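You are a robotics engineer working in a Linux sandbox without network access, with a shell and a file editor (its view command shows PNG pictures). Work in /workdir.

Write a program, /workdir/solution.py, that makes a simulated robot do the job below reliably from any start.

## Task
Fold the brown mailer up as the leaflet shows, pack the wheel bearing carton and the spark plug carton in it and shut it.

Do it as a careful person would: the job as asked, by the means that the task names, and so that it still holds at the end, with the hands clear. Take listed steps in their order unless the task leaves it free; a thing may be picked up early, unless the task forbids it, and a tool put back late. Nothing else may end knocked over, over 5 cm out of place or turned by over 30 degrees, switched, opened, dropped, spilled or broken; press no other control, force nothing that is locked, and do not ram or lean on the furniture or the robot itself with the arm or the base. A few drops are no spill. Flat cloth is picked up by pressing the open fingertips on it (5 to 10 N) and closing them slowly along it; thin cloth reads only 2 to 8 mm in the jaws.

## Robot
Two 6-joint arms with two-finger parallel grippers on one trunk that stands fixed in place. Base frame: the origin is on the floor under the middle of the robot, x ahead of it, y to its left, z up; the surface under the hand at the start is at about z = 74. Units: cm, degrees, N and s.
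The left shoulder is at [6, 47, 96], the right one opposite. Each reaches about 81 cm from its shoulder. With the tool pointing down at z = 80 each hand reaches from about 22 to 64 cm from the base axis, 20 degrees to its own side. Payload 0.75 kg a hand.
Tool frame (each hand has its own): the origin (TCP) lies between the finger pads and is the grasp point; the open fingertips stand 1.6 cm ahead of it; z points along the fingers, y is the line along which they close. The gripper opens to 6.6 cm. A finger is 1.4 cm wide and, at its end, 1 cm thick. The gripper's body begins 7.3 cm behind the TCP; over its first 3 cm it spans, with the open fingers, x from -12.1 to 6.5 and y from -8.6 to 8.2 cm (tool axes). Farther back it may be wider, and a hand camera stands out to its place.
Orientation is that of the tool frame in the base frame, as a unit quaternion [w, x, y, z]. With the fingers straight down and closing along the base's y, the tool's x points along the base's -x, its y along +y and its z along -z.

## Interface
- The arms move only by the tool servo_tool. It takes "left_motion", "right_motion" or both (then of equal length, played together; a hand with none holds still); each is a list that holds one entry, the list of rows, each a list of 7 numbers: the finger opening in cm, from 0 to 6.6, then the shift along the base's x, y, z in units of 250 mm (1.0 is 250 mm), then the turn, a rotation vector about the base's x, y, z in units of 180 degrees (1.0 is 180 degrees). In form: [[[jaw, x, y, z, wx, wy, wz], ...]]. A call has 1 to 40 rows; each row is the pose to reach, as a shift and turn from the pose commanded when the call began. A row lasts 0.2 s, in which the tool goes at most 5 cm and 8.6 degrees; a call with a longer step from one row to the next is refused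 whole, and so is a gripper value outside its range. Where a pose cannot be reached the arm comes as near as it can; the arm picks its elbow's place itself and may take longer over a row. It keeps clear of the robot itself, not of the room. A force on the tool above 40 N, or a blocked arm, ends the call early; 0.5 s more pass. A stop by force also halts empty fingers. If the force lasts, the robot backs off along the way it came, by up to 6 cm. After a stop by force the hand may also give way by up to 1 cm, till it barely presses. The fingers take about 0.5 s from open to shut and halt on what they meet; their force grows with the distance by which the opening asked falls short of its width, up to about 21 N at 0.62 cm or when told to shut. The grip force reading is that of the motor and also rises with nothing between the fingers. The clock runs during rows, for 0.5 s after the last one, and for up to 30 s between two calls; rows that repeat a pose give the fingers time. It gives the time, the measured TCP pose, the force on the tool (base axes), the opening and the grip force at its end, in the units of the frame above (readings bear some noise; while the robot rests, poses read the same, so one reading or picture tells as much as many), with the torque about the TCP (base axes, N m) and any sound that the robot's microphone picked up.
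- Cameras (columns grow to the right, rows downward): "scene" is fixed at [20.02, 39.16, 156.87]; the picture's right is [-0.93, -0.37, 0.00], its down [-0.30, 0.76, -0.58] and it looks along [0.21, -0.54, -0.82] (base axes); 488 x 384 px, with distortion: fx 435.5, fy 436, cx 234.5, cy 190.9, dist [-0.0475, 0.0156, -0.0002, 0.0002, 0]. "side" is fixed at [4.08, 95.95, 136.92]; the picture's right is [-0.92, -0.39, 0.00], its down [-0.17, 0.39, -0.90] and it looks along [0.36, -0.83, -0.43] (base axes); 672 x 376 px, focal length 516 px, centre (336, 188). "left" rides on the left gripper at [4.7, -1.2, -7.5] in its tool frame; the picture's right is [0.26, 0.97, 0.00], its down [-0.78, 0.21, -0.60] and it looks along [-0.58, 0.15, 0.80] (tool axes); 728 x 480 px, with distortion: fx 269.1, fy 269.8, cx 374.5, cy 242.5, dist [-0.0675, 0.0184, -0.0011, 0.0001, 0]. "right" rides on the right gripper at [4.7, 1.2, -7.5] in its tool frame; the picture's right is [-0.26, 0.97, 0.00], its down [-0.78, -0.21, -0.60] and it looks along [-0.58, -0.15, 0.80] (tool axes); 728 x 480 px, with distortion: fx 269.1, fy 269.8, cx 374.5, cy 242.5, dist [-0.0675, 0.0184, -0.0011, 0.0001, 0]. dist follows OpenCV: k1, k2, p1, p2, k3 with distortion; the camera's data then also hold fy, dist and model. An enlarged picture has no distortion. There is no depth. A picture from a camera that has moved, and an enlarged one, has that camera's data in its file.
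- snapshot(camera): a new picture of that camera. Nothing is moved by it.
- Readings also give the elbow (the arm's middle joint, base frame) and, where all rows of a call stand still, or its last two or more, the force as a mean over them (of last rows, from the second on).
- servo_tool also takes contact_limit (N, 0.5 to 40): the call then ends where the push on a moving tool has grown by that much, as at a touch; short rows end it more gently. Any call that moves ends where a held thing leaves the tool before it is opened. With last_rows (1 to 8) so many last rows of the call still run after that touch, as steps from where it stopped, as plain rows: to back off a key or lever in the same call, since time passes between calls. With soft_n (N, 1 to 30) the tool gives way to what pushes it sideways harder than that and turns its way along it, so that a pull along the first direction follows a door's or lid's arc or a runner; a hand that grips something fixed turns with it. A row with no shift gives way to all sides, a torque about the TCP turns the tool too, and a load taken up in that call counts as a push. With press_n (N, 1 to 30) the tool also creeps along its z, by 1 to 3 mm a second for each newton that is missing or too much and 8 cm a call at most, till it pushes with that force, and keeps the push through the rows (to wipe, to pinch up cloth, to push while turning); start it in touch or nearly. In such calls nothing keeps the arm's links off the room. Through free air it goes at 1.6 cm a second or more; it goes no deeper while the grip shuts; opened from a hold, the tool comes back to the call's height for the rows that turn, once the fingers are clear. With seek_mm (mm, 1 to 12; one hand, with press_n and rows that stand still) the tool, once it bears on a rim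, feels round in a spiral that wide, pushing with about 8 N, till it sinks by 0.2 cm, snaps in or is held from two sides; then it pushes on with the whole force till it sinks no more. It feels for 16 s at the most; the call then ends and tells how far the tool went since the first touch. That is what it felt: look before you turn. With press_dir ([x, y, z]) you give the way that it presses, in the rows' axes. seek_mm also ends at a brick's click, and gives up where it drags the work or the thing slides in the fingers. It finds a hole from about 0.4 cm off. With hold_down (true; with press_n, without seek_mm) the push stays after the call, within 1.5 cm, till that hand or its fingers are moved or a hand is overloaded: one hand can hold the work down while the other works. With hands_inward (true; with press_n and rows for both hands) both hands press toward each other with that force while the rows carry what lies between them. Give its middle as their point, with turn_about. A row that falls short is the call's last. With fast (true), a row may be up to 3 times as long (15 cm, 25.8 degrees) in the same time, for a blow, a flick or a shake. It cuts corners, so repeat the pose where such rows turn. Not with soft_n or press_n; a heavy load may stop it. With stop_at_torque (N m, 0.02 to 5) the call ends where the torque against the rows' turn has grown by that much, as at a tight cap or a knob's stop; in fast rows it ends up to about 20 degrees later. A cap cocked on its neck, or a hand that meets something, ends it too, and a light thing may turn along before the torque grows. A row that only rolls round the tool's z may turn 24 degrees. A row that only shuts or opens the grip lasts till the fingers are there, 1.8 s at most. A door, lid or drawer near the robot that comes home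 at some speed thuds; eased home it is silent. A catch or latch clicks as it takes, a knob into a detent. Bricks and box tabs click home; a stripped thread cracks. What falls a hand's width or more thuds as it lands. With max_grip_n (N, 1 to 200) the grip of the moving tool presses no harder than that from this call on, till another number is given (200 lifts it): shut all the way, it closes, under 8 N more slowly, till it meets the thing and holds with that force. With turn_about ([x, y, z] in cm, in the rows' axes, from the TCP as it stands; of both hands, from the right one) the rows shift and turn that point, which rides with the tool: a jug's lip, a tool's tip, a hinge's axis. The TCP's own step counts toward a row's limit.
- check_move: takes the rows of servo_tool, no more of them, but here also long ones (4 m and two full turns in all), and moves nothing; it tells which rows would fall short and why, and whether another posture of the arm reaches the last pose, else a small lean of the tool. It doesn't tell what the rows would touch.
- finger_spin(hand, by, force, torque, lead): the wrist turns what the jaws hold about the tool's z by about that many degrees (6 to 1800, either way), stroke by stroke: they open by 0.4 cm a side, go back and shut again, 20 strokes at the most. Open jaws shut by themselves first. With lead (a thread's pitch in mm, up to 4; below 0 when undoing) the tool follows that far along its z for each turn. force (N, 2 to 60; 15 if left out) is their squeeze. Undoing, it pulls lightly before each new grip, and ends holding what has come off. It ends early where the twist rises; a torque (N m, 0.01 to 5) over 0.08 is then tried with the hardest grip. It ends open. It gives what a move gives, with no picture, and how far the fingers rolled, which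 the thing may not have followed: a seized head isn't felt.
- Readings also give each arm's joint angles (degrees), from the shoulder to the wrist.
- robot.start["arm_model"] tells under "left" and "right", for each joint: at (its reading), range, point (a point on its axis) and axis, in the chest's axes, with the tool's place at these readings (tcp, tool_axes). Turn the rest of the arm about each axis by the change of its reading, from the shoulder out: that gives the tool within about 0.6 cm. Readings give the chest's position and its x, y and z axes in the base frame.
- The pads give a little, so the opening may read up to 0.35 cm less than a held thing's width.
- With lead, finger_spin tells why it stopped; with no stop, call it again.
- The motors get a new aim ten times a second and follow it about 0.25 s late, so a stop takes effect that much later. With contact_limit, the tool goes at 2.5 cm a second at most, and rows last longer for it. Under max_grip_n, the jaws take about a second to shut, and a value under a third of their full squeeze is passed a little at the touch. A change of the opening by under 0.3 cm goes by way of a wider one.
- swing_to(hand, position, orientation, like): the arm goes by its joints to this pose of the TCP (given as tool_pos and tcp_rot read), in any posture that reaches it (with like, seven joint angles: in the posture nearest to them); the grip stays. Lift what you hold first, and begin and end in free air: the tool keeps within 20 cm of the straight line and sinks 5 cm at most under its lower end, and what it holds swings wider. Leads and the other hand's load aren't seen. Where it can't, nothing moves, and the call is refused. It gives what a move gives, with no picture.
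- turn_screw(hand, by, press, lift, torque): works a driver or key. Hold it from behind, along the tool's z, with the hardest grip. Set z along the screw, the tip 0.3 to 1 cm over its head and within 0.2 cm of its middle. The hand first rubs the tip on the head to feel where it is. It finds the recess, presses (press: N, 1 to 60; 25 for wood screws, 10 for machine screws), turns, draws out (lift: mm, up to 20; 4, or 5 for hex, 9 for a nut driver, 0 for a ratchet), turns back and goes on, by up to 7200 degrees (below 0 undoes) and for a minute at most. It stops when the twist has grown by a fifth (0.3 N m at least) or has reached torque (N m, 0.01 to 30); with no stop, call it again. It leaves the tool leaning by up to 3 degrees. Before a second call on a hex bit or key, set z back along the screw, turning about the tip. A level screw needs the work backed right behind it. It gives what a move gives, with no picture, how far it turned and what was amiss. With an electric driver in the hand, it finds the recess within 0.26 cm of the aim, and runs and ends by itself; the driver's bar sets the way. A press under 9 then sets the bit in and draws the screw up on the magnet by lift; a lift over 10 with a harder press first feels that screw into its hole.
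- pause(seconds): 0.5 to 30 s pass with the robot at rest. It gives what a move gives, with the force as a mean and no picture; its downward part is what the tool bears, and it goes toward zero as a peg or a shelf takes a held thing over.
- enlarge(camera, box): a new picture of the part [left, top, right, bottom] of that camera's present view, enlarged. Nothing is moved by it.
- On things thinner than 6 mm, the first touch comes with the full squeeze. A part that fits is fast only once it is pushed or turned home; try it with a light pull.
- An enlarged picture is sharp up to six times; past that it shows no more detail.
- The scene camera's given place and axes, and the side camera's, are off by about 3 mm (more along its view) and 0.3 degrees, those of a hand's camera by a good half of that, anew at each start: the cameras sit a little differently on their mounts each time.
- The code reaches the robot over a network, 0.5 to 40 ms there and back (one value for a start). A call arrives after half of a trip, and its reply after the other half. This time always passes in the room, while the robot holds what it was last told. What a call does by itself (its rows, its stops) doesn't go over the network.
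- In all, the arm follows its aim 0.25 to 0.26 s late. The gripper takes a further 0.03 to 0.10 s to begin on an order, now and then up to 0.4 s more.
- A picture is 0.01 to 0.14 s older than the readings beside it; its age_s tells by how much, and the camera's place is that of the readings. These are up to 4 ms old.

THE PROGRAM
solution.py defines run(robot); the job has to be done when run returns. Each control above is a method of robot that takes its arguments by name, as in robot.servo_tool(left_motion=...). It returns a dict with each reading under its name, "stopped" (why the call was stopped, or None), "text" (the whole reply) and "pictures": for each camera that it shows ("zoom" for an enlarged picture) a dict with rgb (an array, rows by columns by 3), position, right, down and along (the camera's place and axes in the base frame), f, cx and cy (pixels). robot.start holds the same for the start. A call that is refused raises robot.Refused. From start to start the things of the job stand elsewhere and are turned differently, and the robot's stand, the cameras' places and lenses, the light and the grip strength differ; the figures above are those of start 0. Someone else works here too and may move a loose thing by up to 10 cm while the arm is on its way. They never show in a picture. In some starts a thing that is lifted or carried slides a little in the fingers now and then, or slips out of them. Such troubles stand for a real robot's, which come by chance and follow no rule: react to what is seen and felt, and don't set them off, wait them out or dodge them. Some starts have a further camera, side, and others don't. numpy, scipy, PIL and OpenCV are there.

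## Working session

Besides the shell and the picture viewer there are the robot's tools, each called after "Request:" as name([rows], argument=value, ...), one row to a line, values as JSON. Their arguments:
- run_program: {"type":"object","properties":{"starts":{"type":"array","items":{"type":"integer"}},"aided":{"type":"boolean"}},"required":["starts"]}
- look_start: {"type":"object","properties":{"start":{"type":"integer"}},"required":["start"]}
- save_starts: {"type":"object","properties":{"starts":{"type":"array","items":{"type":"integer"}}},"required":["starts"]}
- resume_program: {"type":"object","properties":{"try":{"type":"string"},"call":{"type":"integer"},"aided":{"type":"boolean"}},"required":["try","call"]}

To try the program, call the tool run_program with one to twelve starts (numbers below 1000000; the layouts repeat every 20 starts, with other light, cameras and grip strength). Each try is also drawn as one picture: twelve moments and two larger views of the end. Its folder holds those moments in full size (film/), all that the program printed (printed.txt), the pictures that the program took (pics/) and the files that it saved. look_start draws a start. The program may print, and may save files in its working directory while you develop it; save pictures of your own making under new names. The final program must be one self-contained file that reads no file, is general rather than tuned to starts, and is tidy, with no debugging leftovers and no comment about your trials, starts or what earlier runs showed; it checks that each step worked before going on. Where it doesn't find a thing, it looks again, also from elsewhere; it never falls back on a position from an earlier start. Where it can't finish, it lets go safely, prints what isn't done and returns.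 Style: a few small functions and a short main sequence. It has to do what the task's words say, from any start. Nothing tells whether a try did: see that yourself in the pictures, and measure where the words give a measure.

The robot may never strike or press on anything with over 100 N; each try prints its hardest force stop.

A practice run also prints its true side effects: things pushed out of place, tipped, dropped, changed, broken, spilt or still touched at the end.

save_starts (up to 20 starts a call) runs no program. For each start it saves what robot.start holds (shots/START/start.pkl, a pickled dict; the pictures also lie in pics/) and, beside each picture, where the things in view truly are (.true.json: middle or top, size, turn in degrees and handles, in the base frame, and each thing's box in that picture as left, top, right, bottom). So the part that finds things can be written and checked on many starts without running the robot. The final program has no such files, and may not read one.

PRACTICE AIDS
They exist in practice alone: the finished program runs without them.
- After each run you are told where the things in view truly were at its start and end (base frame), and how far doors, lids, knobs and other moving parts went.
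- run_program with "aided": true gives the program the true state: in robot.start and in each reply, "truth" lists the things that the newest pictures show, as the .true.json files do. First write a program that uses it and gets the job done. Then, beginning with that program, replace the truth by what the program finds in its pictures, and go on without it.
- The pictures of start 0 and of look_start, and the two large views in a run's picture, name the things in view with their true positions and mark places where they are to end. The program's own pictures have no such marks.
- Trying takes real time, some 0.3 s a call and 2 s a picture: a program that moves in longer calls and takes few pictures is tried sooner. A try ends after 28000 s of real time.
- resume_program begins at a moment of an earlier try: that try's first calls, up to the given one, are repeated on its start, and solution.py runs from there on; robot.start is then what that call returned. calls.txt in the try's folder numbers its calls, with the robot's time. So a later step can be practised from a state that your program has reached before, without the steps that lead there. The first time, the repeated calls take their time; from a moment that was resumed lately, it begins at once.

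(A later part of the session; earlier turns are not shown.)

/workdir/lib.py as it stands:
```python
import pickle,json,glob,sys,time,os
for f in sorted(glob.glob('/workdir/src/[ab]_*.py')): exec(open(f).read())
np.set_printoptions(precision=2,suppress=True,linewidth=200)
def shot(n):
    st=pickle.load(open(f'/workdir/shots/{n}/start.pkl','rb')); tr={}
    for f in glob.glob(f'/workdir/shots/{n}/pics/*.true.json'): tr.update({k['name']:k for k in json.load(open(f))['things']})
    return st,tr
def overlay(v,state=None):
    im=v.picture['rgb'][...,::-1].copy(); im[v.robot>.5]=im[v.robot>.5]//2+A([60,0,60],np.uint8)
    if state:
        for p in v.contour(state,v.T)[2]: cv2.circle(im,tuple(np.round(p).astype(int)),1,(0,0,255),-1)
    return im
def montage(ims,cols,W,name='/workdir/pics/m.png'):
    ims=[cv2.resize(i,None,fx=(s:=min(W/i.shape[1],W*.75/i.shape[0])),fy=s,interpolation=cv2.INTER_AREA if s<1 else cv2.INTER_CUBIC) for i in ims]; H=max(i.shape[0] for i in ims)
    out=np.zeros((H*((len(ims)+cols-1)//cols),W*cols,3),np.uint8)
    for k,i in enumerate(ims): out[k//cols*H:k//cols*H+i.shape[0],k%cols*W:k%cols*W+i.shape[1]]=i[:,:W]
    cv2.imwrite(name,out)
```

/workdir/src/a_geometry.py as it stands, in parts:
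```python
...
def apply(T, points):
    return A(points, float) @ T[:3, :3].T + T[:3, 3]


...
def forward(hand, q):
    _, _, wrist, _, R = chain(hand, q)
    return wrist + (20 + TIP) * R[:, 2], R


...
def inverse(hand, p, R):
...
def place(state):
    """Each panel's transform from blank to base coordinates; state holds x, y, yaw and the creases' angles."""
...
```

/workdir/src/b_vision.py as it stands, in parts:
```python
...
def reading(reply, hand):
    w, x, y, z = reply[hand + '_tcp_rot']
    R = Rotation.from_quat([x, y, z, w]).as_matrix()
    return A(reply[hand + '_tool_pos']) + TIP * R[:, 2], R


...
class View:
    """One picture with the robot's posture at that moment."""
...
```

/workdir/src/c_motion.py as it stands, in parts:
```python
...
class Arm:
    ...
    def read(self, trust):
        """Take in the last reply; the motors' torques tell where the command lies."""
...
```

```bash
cd /workdir && for s in 0 14 16; do echo "## $s"; sed -n '/===== 4/,$p' runs/046_start$s/printed.txt | grep -v '^ *$' | grep -v "^Not\|^raise" | cut -c1-170 | head -32; grep heights runs/046_start$s/printed.txt | tail -1; done
```

```text
## 0
===== 4 raise_front[] call 112 t122
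  look t122 [l0.3/7N/j0.0 r0.1/8N/j0.0] 
  look t125 [l0.8/10N/j0.0 r0.1/7N/j0.0] 
  .in t137 [l1.2/14N/j0.0 r0.9/29N/j5.2] x=37.3
  look t143 [l1.2/15N/j0.0 r0.2/7N/j6.6] 
  .in t150 [l1.2/12N/j0.0 r0.9/9N/j5.2] y=-0.7
  look t157 [l1.2/12N/j0.0 r0.5/7N/j6.6] 
  .in t164 [l1.2/11N/j0.0 r0.5/32N/j5.1] 
  look t170 [l1.2/12N/j0.0 r0.4/7N/j6.6] Rwin=35 x=37.6
  look t173 [l0.3/4N/j0.0 r0.4/6N/j6.6] yaw=-87
  TEXT t190 ['stopped in row 2 (right hand): the held thing left the tool; the commanded pose is now the measured one']
  look t210 [] y=-1.2
===== 4 raise_front[] call 186 t210
  look t214 [l0.6/16N/j0.0] 
  TEXT t232 ['stopped in row 4 (right hand): the held thing left the tool; the commanded pose is now the measured one']
  look t252 [] x=38.3
===== 4 raise_front[] call 213 t252
  look t255 [l0.5/15N/j0.0] 
  TEXT t273 ['stopped in row 2 (right hand): the held thing left the tool; the commanded pose is now the measured one']
  look t293 [] x=38.8
  # heights 0.09 -0.08
## 14
===== 4 raise_front[] call 107 t124
  look t124 [l0.1/9N/j0.0 r0.3/7N/j0.0] 
  look t127 [l0.8/15N/j0.0 r0.3/6N/j0.0] 
  .in t140 [l1.3/15N/j0.0 r1.1/37N/j5.2] x=37.2
  look t146 [l1.3/16N/j0.0 r0.4/8N/j6.6] y=-0.0
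  TEXT t154 ['stops so far: 1, the hardest at 40 N', 'stopped in row 5 (right hand): the force on the tool passed its limit at 40 N (the readings are from after the stop)
  TEXT t156 ['stops so far: 1, the hardest at 40 N']
  TEXT t157 ['stops so far: 1, the hardest at 40 N']
  TEXT t160 ['stops so far: 1, the hardest at 40 N']
  TEXT t161 ['stops so far: 1, the hardest at 40 N']
  TEXT t162 ['stops so far: 1, the hardest at 40 N']
  TEXT t164 ['stops so far: 1, the hardest at 40 N']
  TEXT t166 ['stops so far: 1, the hardest at 40 N']
  TEXT t169 ['stops so far: 1, the hardest at 40 N']
  look t169 [] 
===== 4 raise_front[] call 148 t169
  look t169 [] 
  TEXT t173 ['stops so far: 1, the hardest at 40 N']
  look t173 [l0.6/17N/j0.0] 
  TEXT t175 ['stops so far: 1, the hardest at 40 N']
  TEXT t176 ['stops so far: 1, the hardest at 40 N']
  TEXT t178 ['stops so far: 1, the hardest at 40 N']
  TEXT t181 ['stops so far: 1, the hardest at 40 N']
  TEXT t182 ['stops so far: 1, the hardest at 40 N']
  TEXT t183 ['stops so far: 1, the hardest at 40 N']
  TEXT t185 ['stops so far: 1, the hardest at 40 N']
  TEXT t186 ['stops so far: 2, the hardest at 40 N', 'stopped in row 5 (right hand): the force on the tool passed its limit at 40 N (the readings are from after the stop)
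  TEXT t188 ['stops so far: 2, the hardest at 40 N']
  TEXT t189 ['stops so far: 2, the hardest at 40 N']
  TEXT t192 ['stops so far: 2, the hardest at 40 N']
  TEXT t193 ['stops so far: 2, the hardest at 40 N']
  TEXT t195 ['stops so far: 2, the hardest at 40 N']
  # heights 0.31 0.02
## 16
===== 4 raise_front[] call 186 t200
  look t200 [l0.4/8N/j0.0 r0.1/8N/j0.0] 
  look t203 [l0.5/8N/j0.0 r0.1/7N/j0.0] 
  .in t215 [l1.3/16N/j0.0 r1.4/18N/j5.1] x=37.3 y=-0.3
  look t221 [l1.3/12N/j0.0 r0.3/7N/j6.6] 
  TEXT t229 ['right hand out of reach, approached as far as the arm can: row 4 (row 4: joint 2 at its end (1 is at the shoulder); short by 0.6 cm and 0.0 degrees)']
  .in t229 [l1.3/12N/j0.0 r1.4/32N/j5.1] 
  TEXT t230 ['right hand out of reach, approached as far as the arm can: row 2 (row 2: joint 2 at its end (1 is at the shoulder); short by 0.8 cm and 0.0 degrees)']
  look t232 [l1.3/12N/j0.0 r1.8/8N/j6.6] 
  TEXT t239 ['right hand out of reach, approached as far as the arm can: row 3 (row 3: joint 2 at its end (1 is at the shoulder); short by 0.6 cm and 0.0 degrees)']
  .in t239 [l1.3/13N/j0.0 r1.0/20N/j5.0] x=37.5
  look t245 [l1.3/11N/j0.0 r1.3/7N/j6.6] yaw=-87
  TEXT t250 ['right hand out of reach, approached as far as the arm can: row 3 (row 3: joint 2 at its end (1 is at the shoulder); short by 0.8 cm and 1.0 degrees)']
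  TEXT t252 ['right hand out of reach, approached as far as the arm can: row 2 (row 2: joint 2 at its end (1 is at the shoulder); short by 0.5 cm and 0.0 degrees)']
  .in t252 [l1.3/10N/j0.0 r1.5/30N/j5.0] 
  TEXT t253 ['right hand out of reach, approached as far as the arm can: row 2 (row 2: joint 2 at its end (1 is at the shoulder); short by 1.2 cm and 1.0 degrees)']
  look t255 [l1.3/11N/j0.0 r0.8/7N/j6.6] y=-0.5
  look t270 [] 
===== 4 raise_front[] call 258 t270
  look t270 [] 
  look t274 [l0.7/14N/j0.0] 
  TEXT t285 ['right hand out of reach, approached as far as the arm can: row 3 (row 3: joint 2 at its end (1 is at the shoulder); short by 0.9 cm and 0.0 degrees)']
  TEXT t287 ['right hand out of reach, approached as far as the arm can: row 2 (row 2: joint 2 at its end (1 is at the shoulder); short by 0.4 cm and 0.0 degrees)']
  .in t287 [l1.3/17N/j0.0 r1.6/11N/j5.1] x=38.1 y=-0.8
  TEXT t288 ['right hand out of reach, approached as far as the arm can: row 2 (row 2: joint 2 at its end (1 is at the shoulder); short by 0.9 cm and 1.0 degrees)']
  look t290 [l1.3/15N/j0.0 r2.0/7N/j6.6] y=-0.5
  TEXT t293 ['right hand out of reach, approached as far as the arm can: row 2 (row 2: joint 2 at its end (1 is at the shoulder); short by 1.0 cm and 1.0 degrees)']
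  TEXT t294 ['right hand out of reach, approached as far as the arm can: row 2 (row 2: joint 2 at its end (1 is at the shoulder); short by 1.0 cm and 1.0 degrees)']
  TEXT t295 ['right hand out of reach, approached as far as the arm can: row 2 (row 2: joint 2 at its end (1 is at the shoulder); short by 0.8 cm and 1.0 degrees)']
  TEXT t296 ['right hand out of reach, approached as far as the arm can: row 2 (row 2: joint 2 at its end (1 is at the shoulder); short by 1.1 cm and 1.0 degrees)']
  .in t296 [l1.3/15N/j0.0 r2.4/15N/j5.1] 
  TEXT t297 ['right hand out of reach, approached as far as the arm can: row 2 (row 2: joint 2 at its end (1 is at the shoulder); short by 1.6 cm and 1.0 degrees)']
  # heights 0.19 0.02
```

```bash
cd /workdir && for s in 1 11 7 10 17 18 19; do echo "## $s $(grep heights runs/046_start$s/printed.txt | tail -1) $(grep 'survey err' runs/046_start$s/printed.txt)"; sed -n '/===== 4/,/===== 5/p' runs/046_start$s/printed.txt | grep -A1 '\.in ' | grep -v '^--\|TEXT' | paste - - | sed 's/look t[0-9]* \[[^]]*\]//' | cut -c1-150 | head -9;  done
```

```text
## 1   # heights 0.06 0.21   survey error [ 0.23 -0.13  0.05]
  .in t176 [l1.2/17N/j0.0 r1.4/40N/j5.1] x=37.7 y=-0.0	   
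  .in t221 [l1.2/14N/j0.0 r1.2/37N/j5.1] x=38.6	  .in t234 [l1.2/9N/j0.0 r1.3/32N/j5.0] y=-0.3
  .in t244 [l1.2/8N/j0.0 r0.9/24N/j5.0] 	  .in t287 [l1.2/15N/j0.0 r1.3/29N/j5.1] x=37.8
  .in t300 [l1.2/8N/j0.0 r1.2/18N/j5.1] 	
## 11   # heights 0.09 -0.08   survey error [ 0.5  -0.06  0.3 ]
  .in t205 [l1.2/13N/j0.0 r1.1/34N/j5.1] x=38.1	  .in t218 [l1.2/10N/j0.0 r1.0/35N/j5.1] 
  .in t231 [l1.2/8N/j0.0 r0.9/29N/j5.0] 	  .in t240 [l1.2/9N/j0.0 r1.5/30N/j5.0] 
  .in t274 [l1.2/16N/j0.0 r1.2/9N/j5.0] x=38.6 y=-0.5	  .in t283 [l1.2/13N/j0.0 r1.5/13N/j5.0] 
  .in t291 [l1.2/12N/j0.0 r1.2/13N/j5.0] 	  .in t300 [l1.2/12N/j0.0 r2.2/14N/j5.0] 
## 7   # heights 0.33 0.07   survey error [-0.08  0.37  0.92]
  .in t136 [l1.4/16N/j0.0 r1.1/32N/j5.1] x=37.3	   
  .in t150 [l1.4/12N/j0.0 r1.0/38N/j5.1] 	   Rwin=35 y=-0.5
## 10   # heights 0.29 0.24   survey error [-0.45  0.1   0.07]
  .in t191 [l1.2/15N/j0.0 r1.5/33N/j5.1] x=37.5 y=0.1	   
  .in t204 [l1.2/13N/j0.0 r1.5/35N/j5.1] x=37.8 y=-0.3 yaw=271	   
  .in t217 [l1.2/13N/j0.0 r1.1/32N/j5.1] 	   Rwin=40 x=38.1 y=-0.7 yaw=273
## 17   # heights 0.06 0.14   survey error [-0.02 -0.14 -0.15]
  .in t167 [l1.3/17N/j0.0 r1.3/37N/j5.2] x=37.6	   
  .in t181 [l1.3/12N/j0.0 r1.3/21N/j5.2] y=0.1	   Rwin=2 x=37.9
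  .in t194 [l1.3/10N/j0.0 r0.9/24N/j5.1] yaw=-90	   Rwin=38 y=-0.2
## 18   # heights -0.03 0.07   survey error [0.54 0.09 0.1 ]
  .in t126 [l1.2/16N/j0.0 r1.2/39N/j5.1] x=37.0	   
  .in t140 [l1.2/12N/j0.0 r1.1/40N/j5.1] x=37.4 y=-0.9	   yaw=-88
  .in t154 [l1.2/11N/j0.0 r0.8/35N/j5.1] 	   Rwin=36
## 19   # heights 0.0 0.15   survey error [ 0.49 -0.14  0.15]
  .in t140 [l1.0/14N/j0.0 r0.4/29N/j5.1] x=37.0	   y=0.0
  .in t154 [l1.0/12N/j0.0 r1.1/30N/j5.2] 	   Rwin=3
  .in t167 [l1.0/10N/j0.0 r0.7/31N/j5.1] 	   Rwin=37 x=37.3 y=-0.2
```

```bash
cd /workdir && ls dev; grep -n -A22 "def .*hook\|def bend_wing\|def handle" dev/*.py | cut -c1-210 | head -70; sed -n 1,40p dev/e6.py | cut -c1-200
```

```text
base.py
col.py
e1.py
e10.py
e11.py
e12.py
e13.py
e14.py
e15.py
e2.py
e3.py
e4.py
e5.py
e6.py
e7.py
e8.py
e9.py
kin.py
mot.py
old_base.py
steps.py
t1.py
vis.py
x.py
y.py
dev/steps.py:20:def hook(b,m,h,name,edge,end,goal,over=5):
dev/steps.py-21-    _,at,ax,_=PANELS[name]; a=b.arm[h]
dev/steps.py-22-    for pre in (.9,1.1,.8,1.3,1):
dev/steps.py-23-        b.zoom('scene',m.at(*edge),12); m.look('',False)
dev/steps.py-24-        T=m.on(name); out=m.dir(-ax[1],ax[0],0); L=(A(edge)-at)@[-ax[1],ax[0]]; O=app(T,[*edge,0])-L*out; O[2]=TABLE; j=5.0
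dev/steps.py-25-        R0=near(h,O,frame(-UP,out))
dev/steps.py-26-        def pose(t,r,tilt,j,dz=0):
dev/steps.py-27-            R=rv(np.cross(UP,out)*tilt)@R0; c,s=cs(tilt); y=c*out-s*UP; c,s=cs(t)
dev/steps.py-28-            return O+(r*c+.08*s)*out+(r*s+dz)*UP-y*j/2,R,j
dev/steps.py-29-        arc=lambda ts:[pose(t,L-pre,3+min(t,50)*.25,j) for t in ts]
dev/steps.py-30-        p,R,_=pose(0,L+.7,3,6.6); move(b,h,p+3*UP,R,6.6,over); touch(b,h,p,.15,R,6.6)
dev/steps.py-31-        b.go(**{h:[pose(0,L-pre,3,j,-.15)]*2},step=.5,free=False); b.show('in g%.1f'%a.grip,[h])
dev/steps.py-32-        b.go(**{h:arc([2,5,9,*np.arange(15,end,10),end])},step=.5,free=False); m.look('hooked',False)
dev/steps.py-33-        p,R,_=pose(end*.6,L+1.5,12,j); b.go(**{h:[(p,R),(p+4*UP,R,6.6)]}); m.look('let go',False)
dev/steps.py-34-        if goal(m.st) or DRY: return True
dev/steps.py-35-    raise Fail(name)
dev/steps.py-36-def wing_grip(m,back,w,d=0,j=.2,tip=0):
dev/steps.py-37-    c,s=cs(np.interp(back+tip,(10,100),(0,26))); Q=rv(m.dir(1,0,0)*tip); O=m.at(0,-4.6)
dev/steps.py-38-    T=hom(Q,O-Q@O)@m.on('wingR',back=back,wingR=w,lid=0); z=T[:3,:3]@[-c,-s,0]
dev/steps.py-39-    return app(T,[10.2,15.3,0])-z*d,framex(z,T[:3,:3]@[0,1,0]),j
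dev/steps.py-40-def fork(b,m):
dev/steps.py-41-    m.look(at=(5,11,3),rad=14); p,R,_=wing_grip(m,0,45,5); move(b,'right',p,R,3,10)
dev/steps.py-42-    b.go(right=wing_grip(m,0,45,0,3),step=1); b.settle('right'); b.go(right=wing_grip(m,0,45),free=False)
def sweep(b):
    a=b.arm['right']; first=True
    for hold,tilt,mode in ((0,3,'a'),(0,3,'b'),(0,20,'a'),(0,20,'b'),(1,3,'a'),(1,3,'c'),(1,20,'a'),(1,20,'c')):
        b.zoom('scene',A([33,0,74.]),20); st=b.angles(); M=place(st)['base']; W=lambda u,v,z:app(M,[u,v,z-THICK/2]); D=lambda *d:M[:3,:3]@d
        if hold and b.arm['left'].pose()[0][2]>76:
            p=W(-2,0,3); touch(b,'left',W(-2,0,0),.3,aim('left',p,(0,0)),0)
            b.zoom('scene',A([33,0,74.]),20); st=b.angles(); M=place(st)['base']
        jaw=6.; edge=20.62; v0=2.5
        c,s=cs(tilt); p=W(edge,v0,3); R=near('right',p,frame(D(-s,0,-c),D(1,0,0))); sg=np.sign(R[:,1]@D(1,0,0)); o=-R[:,1]*sg*jaw/2
        def tipz(): p,Q=a.pose(); return p+Q[:,1]*sg*a.opening/2
        def rep(t):
            st=true_state(b.truth); f=app(np.linalg.inv(place(st)['base']),tipz())+[0,0,.08]
            print(' ',t,'t%.0f'%b.r['t'],f,a.opening,b.r['right_finger_force'],a.force.round(),st['outerR'],st['topR'],st['innerR'],'y%.2f'%st['y'])
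        print('==',hold,tilt,mode)
        touch(b,'right',W(edge+(.3 if tilt<5 else .1),v0,0)+o,.25,R,jaw); rep('down'); z0=tipz()[2]
        raw(b,'right',[(jaw,.2*UP)]); zs=[tipz()[2]]
        for i in range(20):
            raw(b,'right',[(jaw,.04*UP)]); zs.append(tipz()[2])
            if first: rep(i)
            if a.force[2]<-4.5 or zs[-1]>z0+.08: break
        print(A(zs)*100-z0*100); first=False; rep('free')
        raw(b,'right',[(jaw-.6,0*UP),(jaw-1.2,0*UP)]); b.note(b.robot.enlarge(camera='right',box=[200,130,500,330])); rep('push')
        if mode=='a': raw(b,'right',[(jaw-1.2-.4*k,.3*k*UP) for k in range(1,5)])
        if mode=='b': raw(b,'right',[(jaw-1.2-2*k,.6*k*UP) for k in range(1,3)])
        if mode=='c': raw(b,'right',[(jaw-1.2,.3*k*UP) for k in range(1,3)])
        rep('lift'); b.note(b.robot.enlarge(camera='right',box=[200,130,500,330])); rep('lift')
        b.go(right=(W(edge+2,v0,4)+o,None,jaw))
def over(b):
    st=b.angles(); M=place(st)['base']; W=lambda u,v,z:app(M,[u,v,z-THICK/2]); D=lambda *d:M[:3,:3]@d
    p=W(0,6,0); touch(b,'right',p,.25,aim('right',p,(0,0)),0)
    for k in range(1,5):
        b.go(right=(p+[0,-5*k,-.25],),step=.8); b.show('drag',['right']); b.zoom('scene',A([40,-15,74.]),28); st=b.angles()
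    b.go(right=(p+[0,-20,6],)); M=place(st)['base']
    p=W(0,-3,0); touch(b,'left',p,.2,aim('left',p,(12,-24)),0)
    b.zoom('scene',A([40,-15,74.]),28); st=b.angles(); M=place(st)['base']
    p=W(0,28,0); R=aim('right',p,(0,35),0); R=near('right',p,framex(R[:,2],-UP),(0,))
    b.go(right=[(W(0,28,6),R),(W(0,28,-1.5),),(W(0,23.3,-1.5),)],step=3)
    for v,z in ((23,0),(23,1),(22.5,3),(22,6),(21,9),(19,12)):
        b.go(right=(W(0,v,z),),step=1); b.zoom('scene',A([40,-25,78.]),22); b.show('up',['right']); b.angles()
    b.go(right=[(W(0,23,3),),(W(0,29,2),)]); b.zoom('scene',A([40,-25,78.]),22); b.angles()
```

```bash
cd /workdir && cat > logs.py <<'E'
exec(open('/workdir/lib.py').read())
def load(run):
    d=glob.glob(f'/workdir/runs/{run}')[0]; fs=sorted((f for f in glob.glob(d+'/pics/*.png') if '/000_' not in f),key=lambda f:int(os.path.basename(f).split('_')[0]))
    return pickle.load(open(d+'/log.pkl','rb')),fs
def views_of(r,fs,cal=None):
    return [View(c,{**m,'rgb':cv2.imread(fs[i])[...,::-1]},rep,cal or r['cal']) for c,i,m,rep in r['views']]
E
python3 - <<'E'
exec(open('/workdir/logs.py').read())
ims=[]
for s in (0,16,18,19):
    L,fs=load(f'046_start{s}')
    for r in [r for r in L if r['kind']=='peek' and r['tag']=='in'][:3]:
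        c,i,m,rep=r['views'][0]; im=cv2.imread(fs[i])[120:330,210:490]; ims.append(im)
        p,R=forward('right',inverse('right',*reading(rep,'right'))+r['cal']['right']); T=place(r['true'])['base']
        print(s,apply(np.linalg.inv(T),p+R[:,1]*rep['right_opening']/2),apply(np.linalg.inv(T),p-R[:,1]*rep['right_opening']/2),rep['right_force'],rep['right_finger_force'],rep['left_force'])
montage(ims,3,480)
E
```

```text
0 [ 7.2  15.66  0.25] [12.38 15.55  0.07] [-18.8, -19.6, 8.8] 3.7 [-6.7, 6.8, 10.5]
0 [ 7.21 16.06  0.32] [12.38 15.98  0.09] [5.9, 0.5, 6.3] 2.5 [-2.3, 3.3, 11.0]
0 [ 7.25 16.08  0.31] [12.33 16.05  0.07] [-24.0, -20.9, 5.4] 1.5 [-2.4, 2.6, 10.3]
16 [ 7.71 15.82  0.08] [12.85 15.62 -0.07] [-7.8, -13.3, 8.8] 5.0 [-7.6, 7.6, 11.7]
16 [ 7.79 16.06  0.24] [12.85 15.99 -0.01] [-22.7, -22.6, 3.4] 2.3 [-3.5, 4.7, 10.2]
16 [ 7.78 16.18  0.27] [12.83 16.12  0.  ] [-11.6, -14.8, 5.4] 1.5 [-2.7, 5.0, 11.6]
18 [ 7.54 15.69  0.01] [12.64 15.59 -0.16] [-27.9, -26.0, 8.7] 4.1 [-7.4, 8.2, 11.2]
18 [ 7.53 16.01  0.05] [12.63 15.86 -0.15] [-28.9, -26.4, 6.8] 4.1 [-3.6, 4.5, 10.3]
18 [ 7.65 16.1   0.07] [12.72 16.04 -0.15] [-26.0, -22.1, 7.7] 2.2 [-2.7, 3.7, 10.1]
19 [ 6.55 15.71  0.12] [11.64 15.74 -0.1 ] [-22.3, -18.4, 5.0] 1.2 [-5.9, 6.8, 10.8]
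19 [ 7.5  16.14 -0.09] [12.65 15.99 -0.3 ] [-20.0, -21.2, 7.0] 3.8 [-4.2, 4.2, 10.6]
19 [ 7.57 16.06 -0.08] [12.62 16.   -0.28] [-23.1, -20.6, 4.2] 1.8 [-3.0, 2.5, 9.6]
```

View /workdir/pics/m.png

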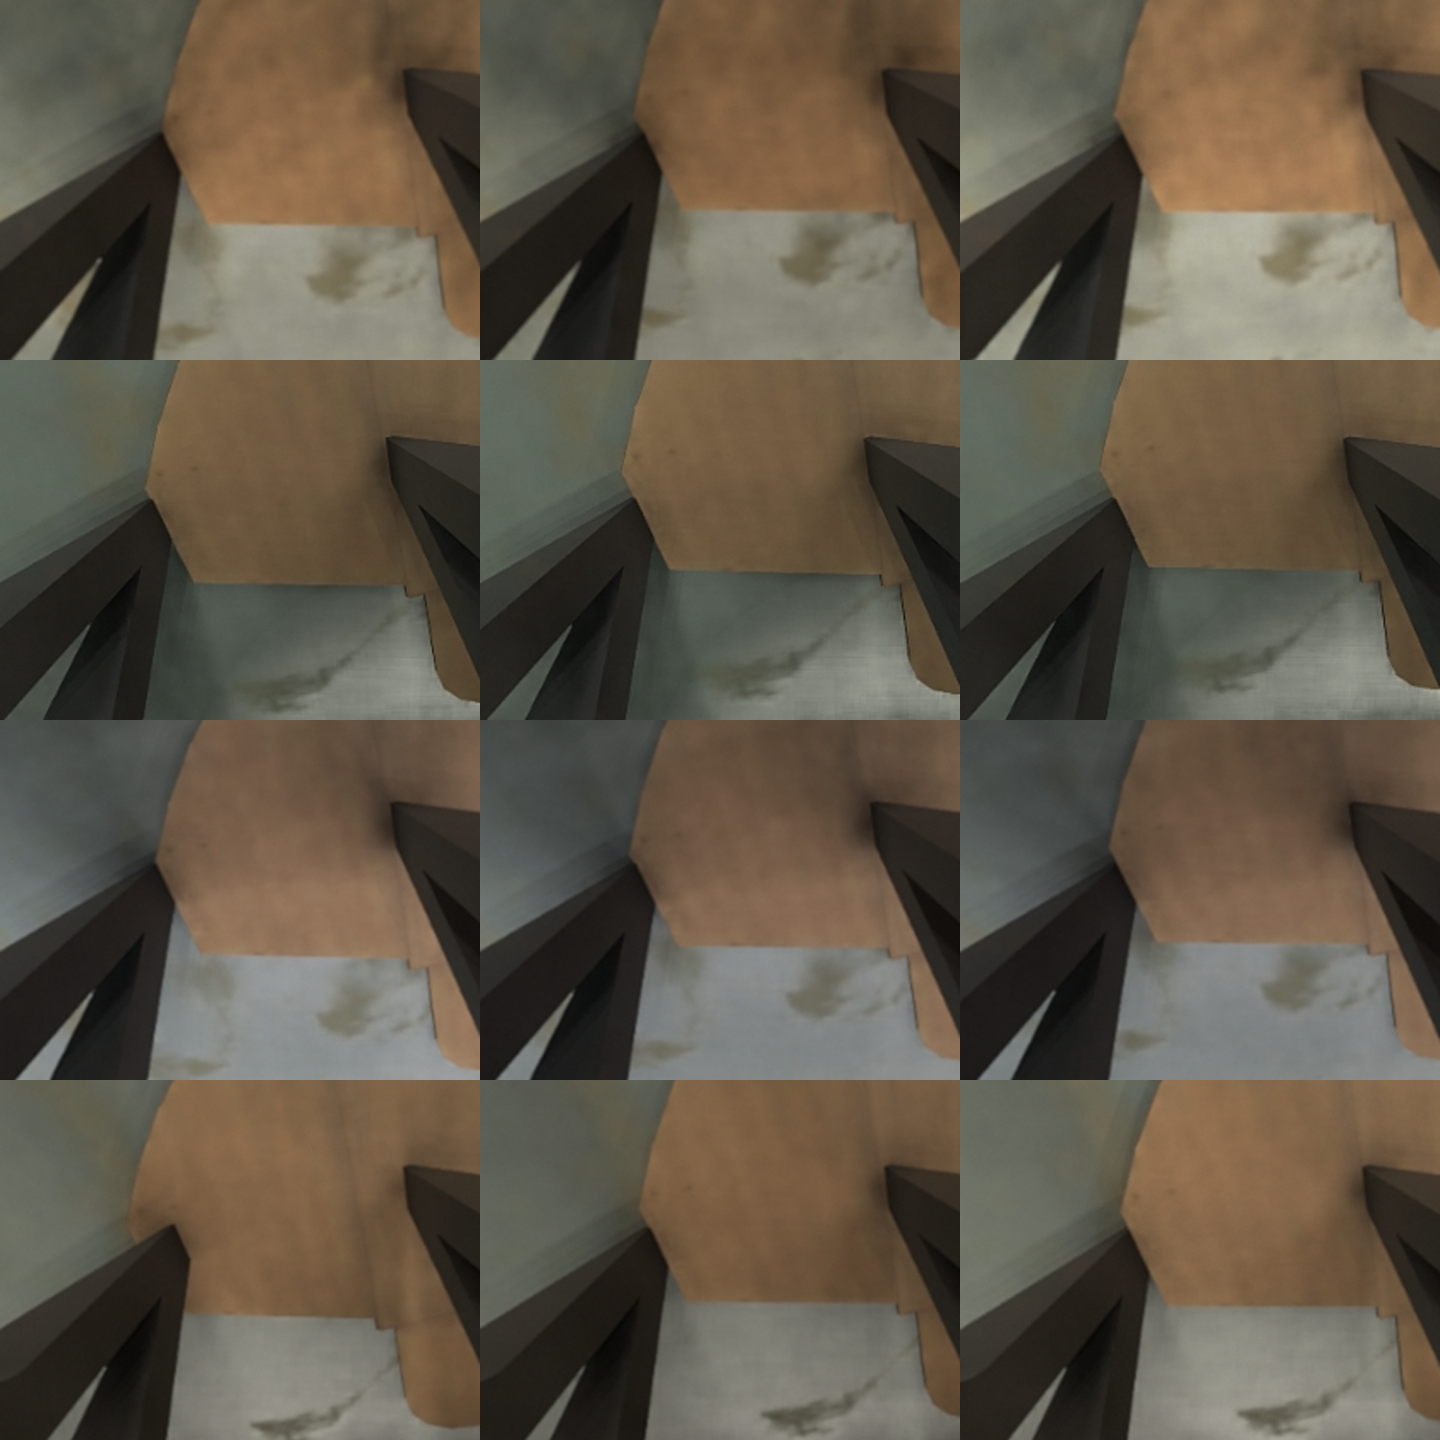

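```bash
cd /workdir && for s in 10 17; do echo "## $s"; sed -n '/===== 5/,$p' runs/046_start$s/printed.txt | grep -v '^ *$' | grep -v "^Not\|stops so far\|cartons \[\|\[\] *$\|\] $" | sed 's/ call .*//; s/ t[0-9]* / /; s/hand out of reach, approached as far as the arm can//' | cut -c1-140 | awk -v s=$s 's==10 || /===== 12/{p=1} p' | head -120; done
```

```text
## 10
===== 5 raise_back[]
  look [r0.1/6N/j0.1] back=132 lid=8 Rwin=-12 x=36.6
  .pressed [l0.7/9N/j0.0 r0.2/12N/j4.0] back=144 Lbe=-6 lid=1 Rwin=1 x=36.2 y=-1.5
  look [] back=87 Lbe=-4 Rbe=-4 x=35.5 yaw=277
===== 6 fold_ears[1]
  look [l0.3/6N/j3.0] front=83
  look [l0.8/15N/j0.2] front=87 x=37.5 y=0.8 yaw=-90
  look [l0.8/11N/j0.2] back=83 Rfe=93 Rbe=86 x=38.0
===== 7 fold_ears[-1]
  look [] x=37.7
  look [r0.2/4N/j3.0] front=85
  look [r0.7/12N/j0.1] front=87 back=82 y=-3.9
  look [r0.7/11N/j0.1] Lfe=93 Lbe=90
===== 8 raise_side[-1]
  look [r0.7/12N/j0.2] back=80 Lout=46
===== 9 roll_side[-1]
  .pushed [l0.1/15N/j0.0 r0.7/12N/j0.2] Ltop=7 back=92 Lwin=6
  .before [l0.1/6N/j0.0 r0.7/11N/j0.2] Lwin=1 back=89
  TEXT ['heard: click']
  .down 12 [l1.4/21N/j0.6 r0.7/11N/j0.2] Linn=91 Ltop=90 Lfe=90 Lout=90 x=38.0
  look [r0.7/10N/j0.2] Lwin=-1
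  # latched True
===== 10 raise_side[1]
  look [] Lwin=1 x=37.7 y=-4.1
  look [l0.7/12N/j0.1] y=0.9
  look [l0.8/11N/j0.1] Rout=46
===== 11 roll_side[1]
  .pushed [l0.8/10N/j0.1 r0.1/15N/j0.0] Rtop=8 Rwin=19
  .before [l0.8/10N/j0.1 r0.1/5N/j0.0] Rwin=11
  TEXT ['heard: click']
  .down 12 [l0.8/10N/j0.1 r1.1/17N/j0.6] Rtop=88 Rfe=89 Rinn=93 Rout=90 Rbe=90 Rwin=56
  look [l0.8/10N/j0.1] back=82 lid=-1 Rbe=86 Rwin=1
  # latched True
===== 12 pack['wheel bearing carton']
  look [] Rbe=89 Rwin=60
  # gripped wheel bearing carton 4.21
  .placed [r0.0/17N/j4.2] y=1.2
  look [] y=0.5 yaw=-89
===== 13 pack['spark plug carton']
  # gripped spark plug carton 2.06
  .placed [r1.8/24N/j2.1] front=91 y=1.0
  look [] front=86
===== 14 fold_tuck[-1]
  look [r0.3/7N/j3.0] front=91
  look [r0.6/10N/j0.2] front=83 Rwin=64 y=-3.9 yaw=-91
  look [r0.6/8N/j0.2] lid=1 tuck=50
===== 15 fold_wing[-1]
  .squeezed [l0.8/11N/j2.8 r0.6/9N/j0.2] tuck=45 Lwin=158 x=37.4 y=-3.7 yaw=-88
  look [r0.6/8N/j0.2] front=82 back=85 tuck=50 Lwin=90 Rtop=86 Rwin=54 x=37.7
===== 16 fold_wing[1]
  look [] lid=-1 tuck=45 Lwin=93 Rwin=60 y=-4.0
  look [l0.6/13N/j0.2] x=37.3 y=0.7 yaw=-91
  .squeezed [l0.6/12N/j0.2 r0.3/7N/j2.1] back=90 tuck=41 Rwin=155
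  look [l0.6/10N/j0.2] tuck=45 Rwin=90
===== 17 shut[]
  look [] Rwin=88
  look [l0.5/13N/j0.0] lid=41 tuck=81
  .(45, 112) [l0.3/7N/j0.0 r0.1/18N/j0.0] tuck=67 lid=56 x=38.8 yaw=-95
  .(65, 115) [l0.2/6N/j0.0 r0.2/12N/j0.0] tuck=57 lid=75 x=39.1
  .(75, 105, 1.3) [l0.1/6N/j0.0 r0.2/5N/j0.0] tuck=46 lid=77
  .down [l0.2/8N/j0.0 r0.7/10N/j0.0] Ltop=88 tuck=29 lid=86
  .pressed [l0.5/11N/j0.0 r0.7/6N/j0.0] tuck=-28 lid=91 y=0.5
  look [] tuck=-2 x=38.6 y=0.8
The mailer is packed and shut.
## 17
===== 12 pack['wheel bearing carton']
  look [] Rbe=89 Rwin=11 x=37.8
  # gripped wheel bearing carton 4.24
  look [r0.2/13N/j4.2] x=33.3 y=3.3 yaw=-123
  .placed [r0.1/10N/j4.2] Rwin=5 x=35.9 y=14.2 yaw=-130
  look [] Rwin=11 x=36.5 y=14.8 yaw=-128
===== 13 pack['spark plug carton']
  # gripped spark plug carton 2.09
  TEXT ["right : row 9 (row 9: the arm would meet the robot's body; short by 1.9 cm and 2.0 degrees)"]
  look [r5.7/17N/j2.1] Rwin=5
  TEXT ["right : row 1 (row 1: the arm would meet the robot's body; short by 3.3 cm and 4.0 degrees)"]
  TEXT ['right : row 11 (row 11: joint 2 at its end (1 is at the shoulder); short by 0.6 cm and 0.0 degrees)']
  .placed [r10.2/7N/j2.1] x=42.2 y=17.1 yaw=-141
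  TEXT ['right : row 2 (row 2: joint 2 at its end (1 is at the shoulder); short by 1.1 cm and 1.0 degrees)']
  TEXT ['right : row 1 (row 1: joint 2 at its end (1 is at the shoulder); short by 1.3 cm and 1.0 degrees)']
  look [] x=42.5 yaw=-139
===== 14 fold_tuck[-1]
  TEXT ['right : row 16 (row 16: the arm would meet the other arm; short by 0.5 cm and 0.0 degrees)']
  TEXT ['right : row 1 (row 1: the arm would meet the other arm; short by 2.3 cm and 5.0 degrees)']
  TEXT ['right : row 1 (row 1: joint 2 at its end (1 is at the shoulder); short by 0.8 cm and 1.0 degrees)']
  TEXT ['right : row 1 (row 1: joint 2 at its end (1 is at the shoulder); short by 0.8 cm and 1.0 degrees)']
  TEXT ['right : row 1 (row 1: joint 2 at its end (1 is at the shoulder); short by 0.9 cm and 1.0 degrees)']
  TEXT ['right : row 1 (row 1: joint 2 at its end (1 is at the shoulder); short by 0.7 cm and 1.0 degrees)']
  TEXT ['right : row 2 (row 2: joint 2 at its end (1 is at the shoulder); short by 1.1 cm and 2.0 degrees)']
  TEXT ['right : row 6 (row 6: joint 6 at its end (1 is at the shoulder); short by 4.6 cm and 8.0 degrees)']
  look [r13.9/17N/j0.0] y=16.7 yaw=-137
fold_tuck [-1]: the front wall is not in the fingers
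  TEXT ['right : row 1 (row 1: joint 6 at its end (1 is at the shoulder); short by 3.0 cm and 6.0 degrees)']
  TEXT ['right : row 1 (row 1: joint 6 at its end (1 is at the shoulder); short by 3.1 cm and 6.0 degrees)']
  TEXT ['right : row 1 (row 1: joint 6 at its end (1 is at the shoulder); short by 3.3 cm and 5.0 degrees)']
  TEXT ['right : row 1 (row 1: joint 6 at its end (1 is at the shoulder); short by 3.1 cm and 4.0 degrees)']
===== 14 fold_tuck[-1]
  TEXT ['right : row 1 (row 1: joint 6 at its end (1 is at the shoulder); short by 0.9 cm and 6.0 degrees)']
fold_tuck [-1]: servo_tool was refused: row 1 steps farther than a row can; nothing moved
===== 14 fold_tuck[-1]
  TEXT ['right : row 4 (row 4: joint 2 at its end (1 is at the shoulder); short by 0.9 cm and 0.0 degrees)']
  TEXT ['right : row 1 (row 1: joint 2 at its end (1 is at the shoulder); short by 1.0 cm and 1.0 degrees)']
  TEXT ['right : row 1 (row 1: joint 2 at its end (1 is at the shoulder); short by 0.8 cm and 1.0 degrees)']
  TEXT ['right : row 1 (row 1: joint 2 at its end (1 is at the shoulder); short by 0.8 cm and 1.0 degrees)']
  TEXT ['right : row 1 (row 1: joint 2 at its end (1 is at the shoulder); short by 0.9 cm and 1.0 degrees)']
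  TEXT ['right : row 22 (row 22: joint 6 at its end (1 is at the shoulder); short by 0.8 cm and 2.0 degrees)']
  TEXT ['right : row 2 (row 2: joint 6 at its end (1 is at the shoulder); short by 2.1 cm and 5.0 degrees)']
  look [r11.3/16N/j0.1] x=41.9 y=4.8 yaw=-115
fold_tuck [-1]: the front wall is not in the fingers
  TEXT ['right : row 1 (row 1: joint 6 at its end (1 is at the shoulder); short by 2.8 cm and 7.0 degrees)']
  TEXT ['right : row 1 (row 1: joint 6 at its end (1 is at the shoulder); short by 3.1 cm and 5.0 degrees)']
  TEXT ['right : row 1 (row 1: joint 6 at its end (1 is at the shoulder); short by 3.4 cm and 4.0 degrees)']
  TEXT ['right : row 1 (row 1: joint 6 at its end (1 is at the shoulder); short by 3.1 cm and 3.0 degrees)']
  look [] x=40.9 y=3.9 yaw=-109
```

```bash
cd /workdir && python3 - <<'E'
exec(open('/workdir/logs.py').read())
ims=[]
L,fs=load('046_start10')
for r in [r for r in L if r['step'].startswith('shut')]:
    print(r.get('tag'),[v[0] for v in r['views']])
    for c,i,m,rep in r['views'][:1]: ims.append(cv2.imread(fs[i]))
L,fs=load('046_start17')
for r in [r for r in L if r['step'].startswith("pack['wh")][3:7]:
    for c,i,m,rep in r['views'][:1]: ims.append(cv2.imread(fs[i]))
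montage(ims,4,380)
E
for s in 7 18 19; do echo "## $s"; sed -n '/===== 5/,$p' runs/046_start$s/printed.txt | grep 'pressed \[\|\.pressed\|=====  *[56]\|down\|latched\|top pressed\|placed\|^[a-z]' | grep -v TEXT| sed 's/ call .*//; s/ t[0-9]* / /' | cut -c1-140; done
```

```text
None ['scene', 'side', 'left', 'right']
None ['scene', 'side', 'left', 'right']
(45, 112) ['scene', 'side']
(65, 115) ['scene', 'side']
(75, 105, 1.3) ['scene', 'side']
down ['scene', 'side']
pressed ['scene', 'side']
None ['scene', 'side', 'left', 'right']
## 7
===== 5 raise_back[]
  .pressed [l0.7/12N/j0.0 r0.2/13N/j4.0] lid=1 Lbe=-6 Rwin=-1 back=144
===== 6 fold_ears[1]
fold_ears [1]: the right front ear crease stands at 77 degrees
===== 6 fold_ears[1]
  .down 12 [l1.4/17N/j0.6 r0.8/11N/j0.2] Ltop=92 Lbe=90 Linn=89 Lfe=90 Lout=90 x=38.4 yaw=-93
  # latched True
roll_side [1]: stopped in row 3 (right hand): the held thing left the tool; the commanded pose is now the measured one
  .down 12 [l0.9/11N/j0.1 r1.8/24N/j0.0] Rout=44 Rwin=8 Rinn=44 Rbe=152 Rfe=153 Rtop=124 x=38.1 y=0.5
  .down 20 [l0.9/8N/j0.1 r2.2/36N/j0.0] Rout=31 Rinn=47 Rbe=138 Rfe=143
  .top pressed [l0.9/8N/j0.1 r0.2/5N/j0.0] Rout=28 Rbe=134 Rfe=135 y=0.3
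  .top pressed [l0.9/7N/j0.1 r0.1/6N/j0.0] Rout=26 Rinn=48 Rbe=130
  # latched None
  .placed [r0.8/17N/j4.2] front=91 Rbe=117 Rfe=123
  .placed [r2.1/31N/j2.1] lid=-3 Rout=28 front=91 Rbe=86 Rfe=92 x=38.8 y=0.6 yaw=-94
fold_wing [1]: stopped in row 28 (right hand): the force on the tool passed its limit at 40 N (the readings are from after the stop); the co
fold_wing [1]: stopped in row 30 (right hand): the held thing left the tool; the commanded pose is now the measured one
  .down [l0.2/9N/j0.0 r0.6/10N/j0.0] lid=86 tuck=39
  .pressed [l0.8/14N/j0.0 r0.6/8N/j0.0] lid=89 tuck=3
## 18
===== 5 raise_back[]
  .pressed [l0.7/11N/j0.0 r0.2/12N/j4.0] Rwin=0 back=144 front=80 Lbe=-6
===== 6 fold_ears[1]
  .down 12 [l1.1/17N/j0.6 r0.7/13N/j0.1] Lout=90 Ltop=91 Linn=90
  # latched True
  .down 12 [l0.8/12N/j0.1 r1.1/19N/j0.7] Rout=90 Rwin=18 Rbe=89 Rtop=88 Rinn=92 Rfe=89 back=82 x=38.4
  # latched True
  .placed [r0.3/17N/j4.2] 
  .placed [r0.7/25N/j2.1] Rwin=-23 lid=-14 x=50.1 y=15.7 yaw=-157
fold_tuck [-1]: servo_tool was refused: row 1 steps farther than a row can; nothing moved
fold_tuck [-1]: servo_tool was refused: row 1 steps farther than a row can; nothing moved
fold_tuck [-1]: servo_tool was refused: row 1 steps farther than a row can; nothing moved
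## 19
===== 5 raise_back[]
  .pressed [l0.6/6N/j0.0 r0.2/12N/j4.0] Rwin=1 Lbe=-6 back=145 lid=1 x=35.8
===== 6 fold_ears[1]
  .down 12 [l1.7/25N/j0.7 r0.8/14N/j0.1] Lout=90 Ltop=91 Linn=90 Lbe=89
  # latched True
roll_side [1]: stopped in row 3 (right hand): the held thing left the tool; the commanded pose is now the measured one
  .down 12 [l0.8/11N/j0.2 r6.0/4N/j0.0] front=86 Rout=76 Rinn=46 Rtop=59 x=37.9
  .down 20 [l0.8/12N/j0.2 r6.5/9N/j0.0] Rinn=39 Rtop=62
  .top pressed [l0.8/11N/j0.2 r3.3/8N/j0.0] 
  .top pressed [l0.8/11N/j0.2 r2.1/3N/j0.0] Rout=78 Rtop=65
  # latched None
roll_side [1]: the right outer crease stands at 71 degrees
roll_side [1]: servo_tool was refused: row 1 steps farther than a row can; nothing moved
```

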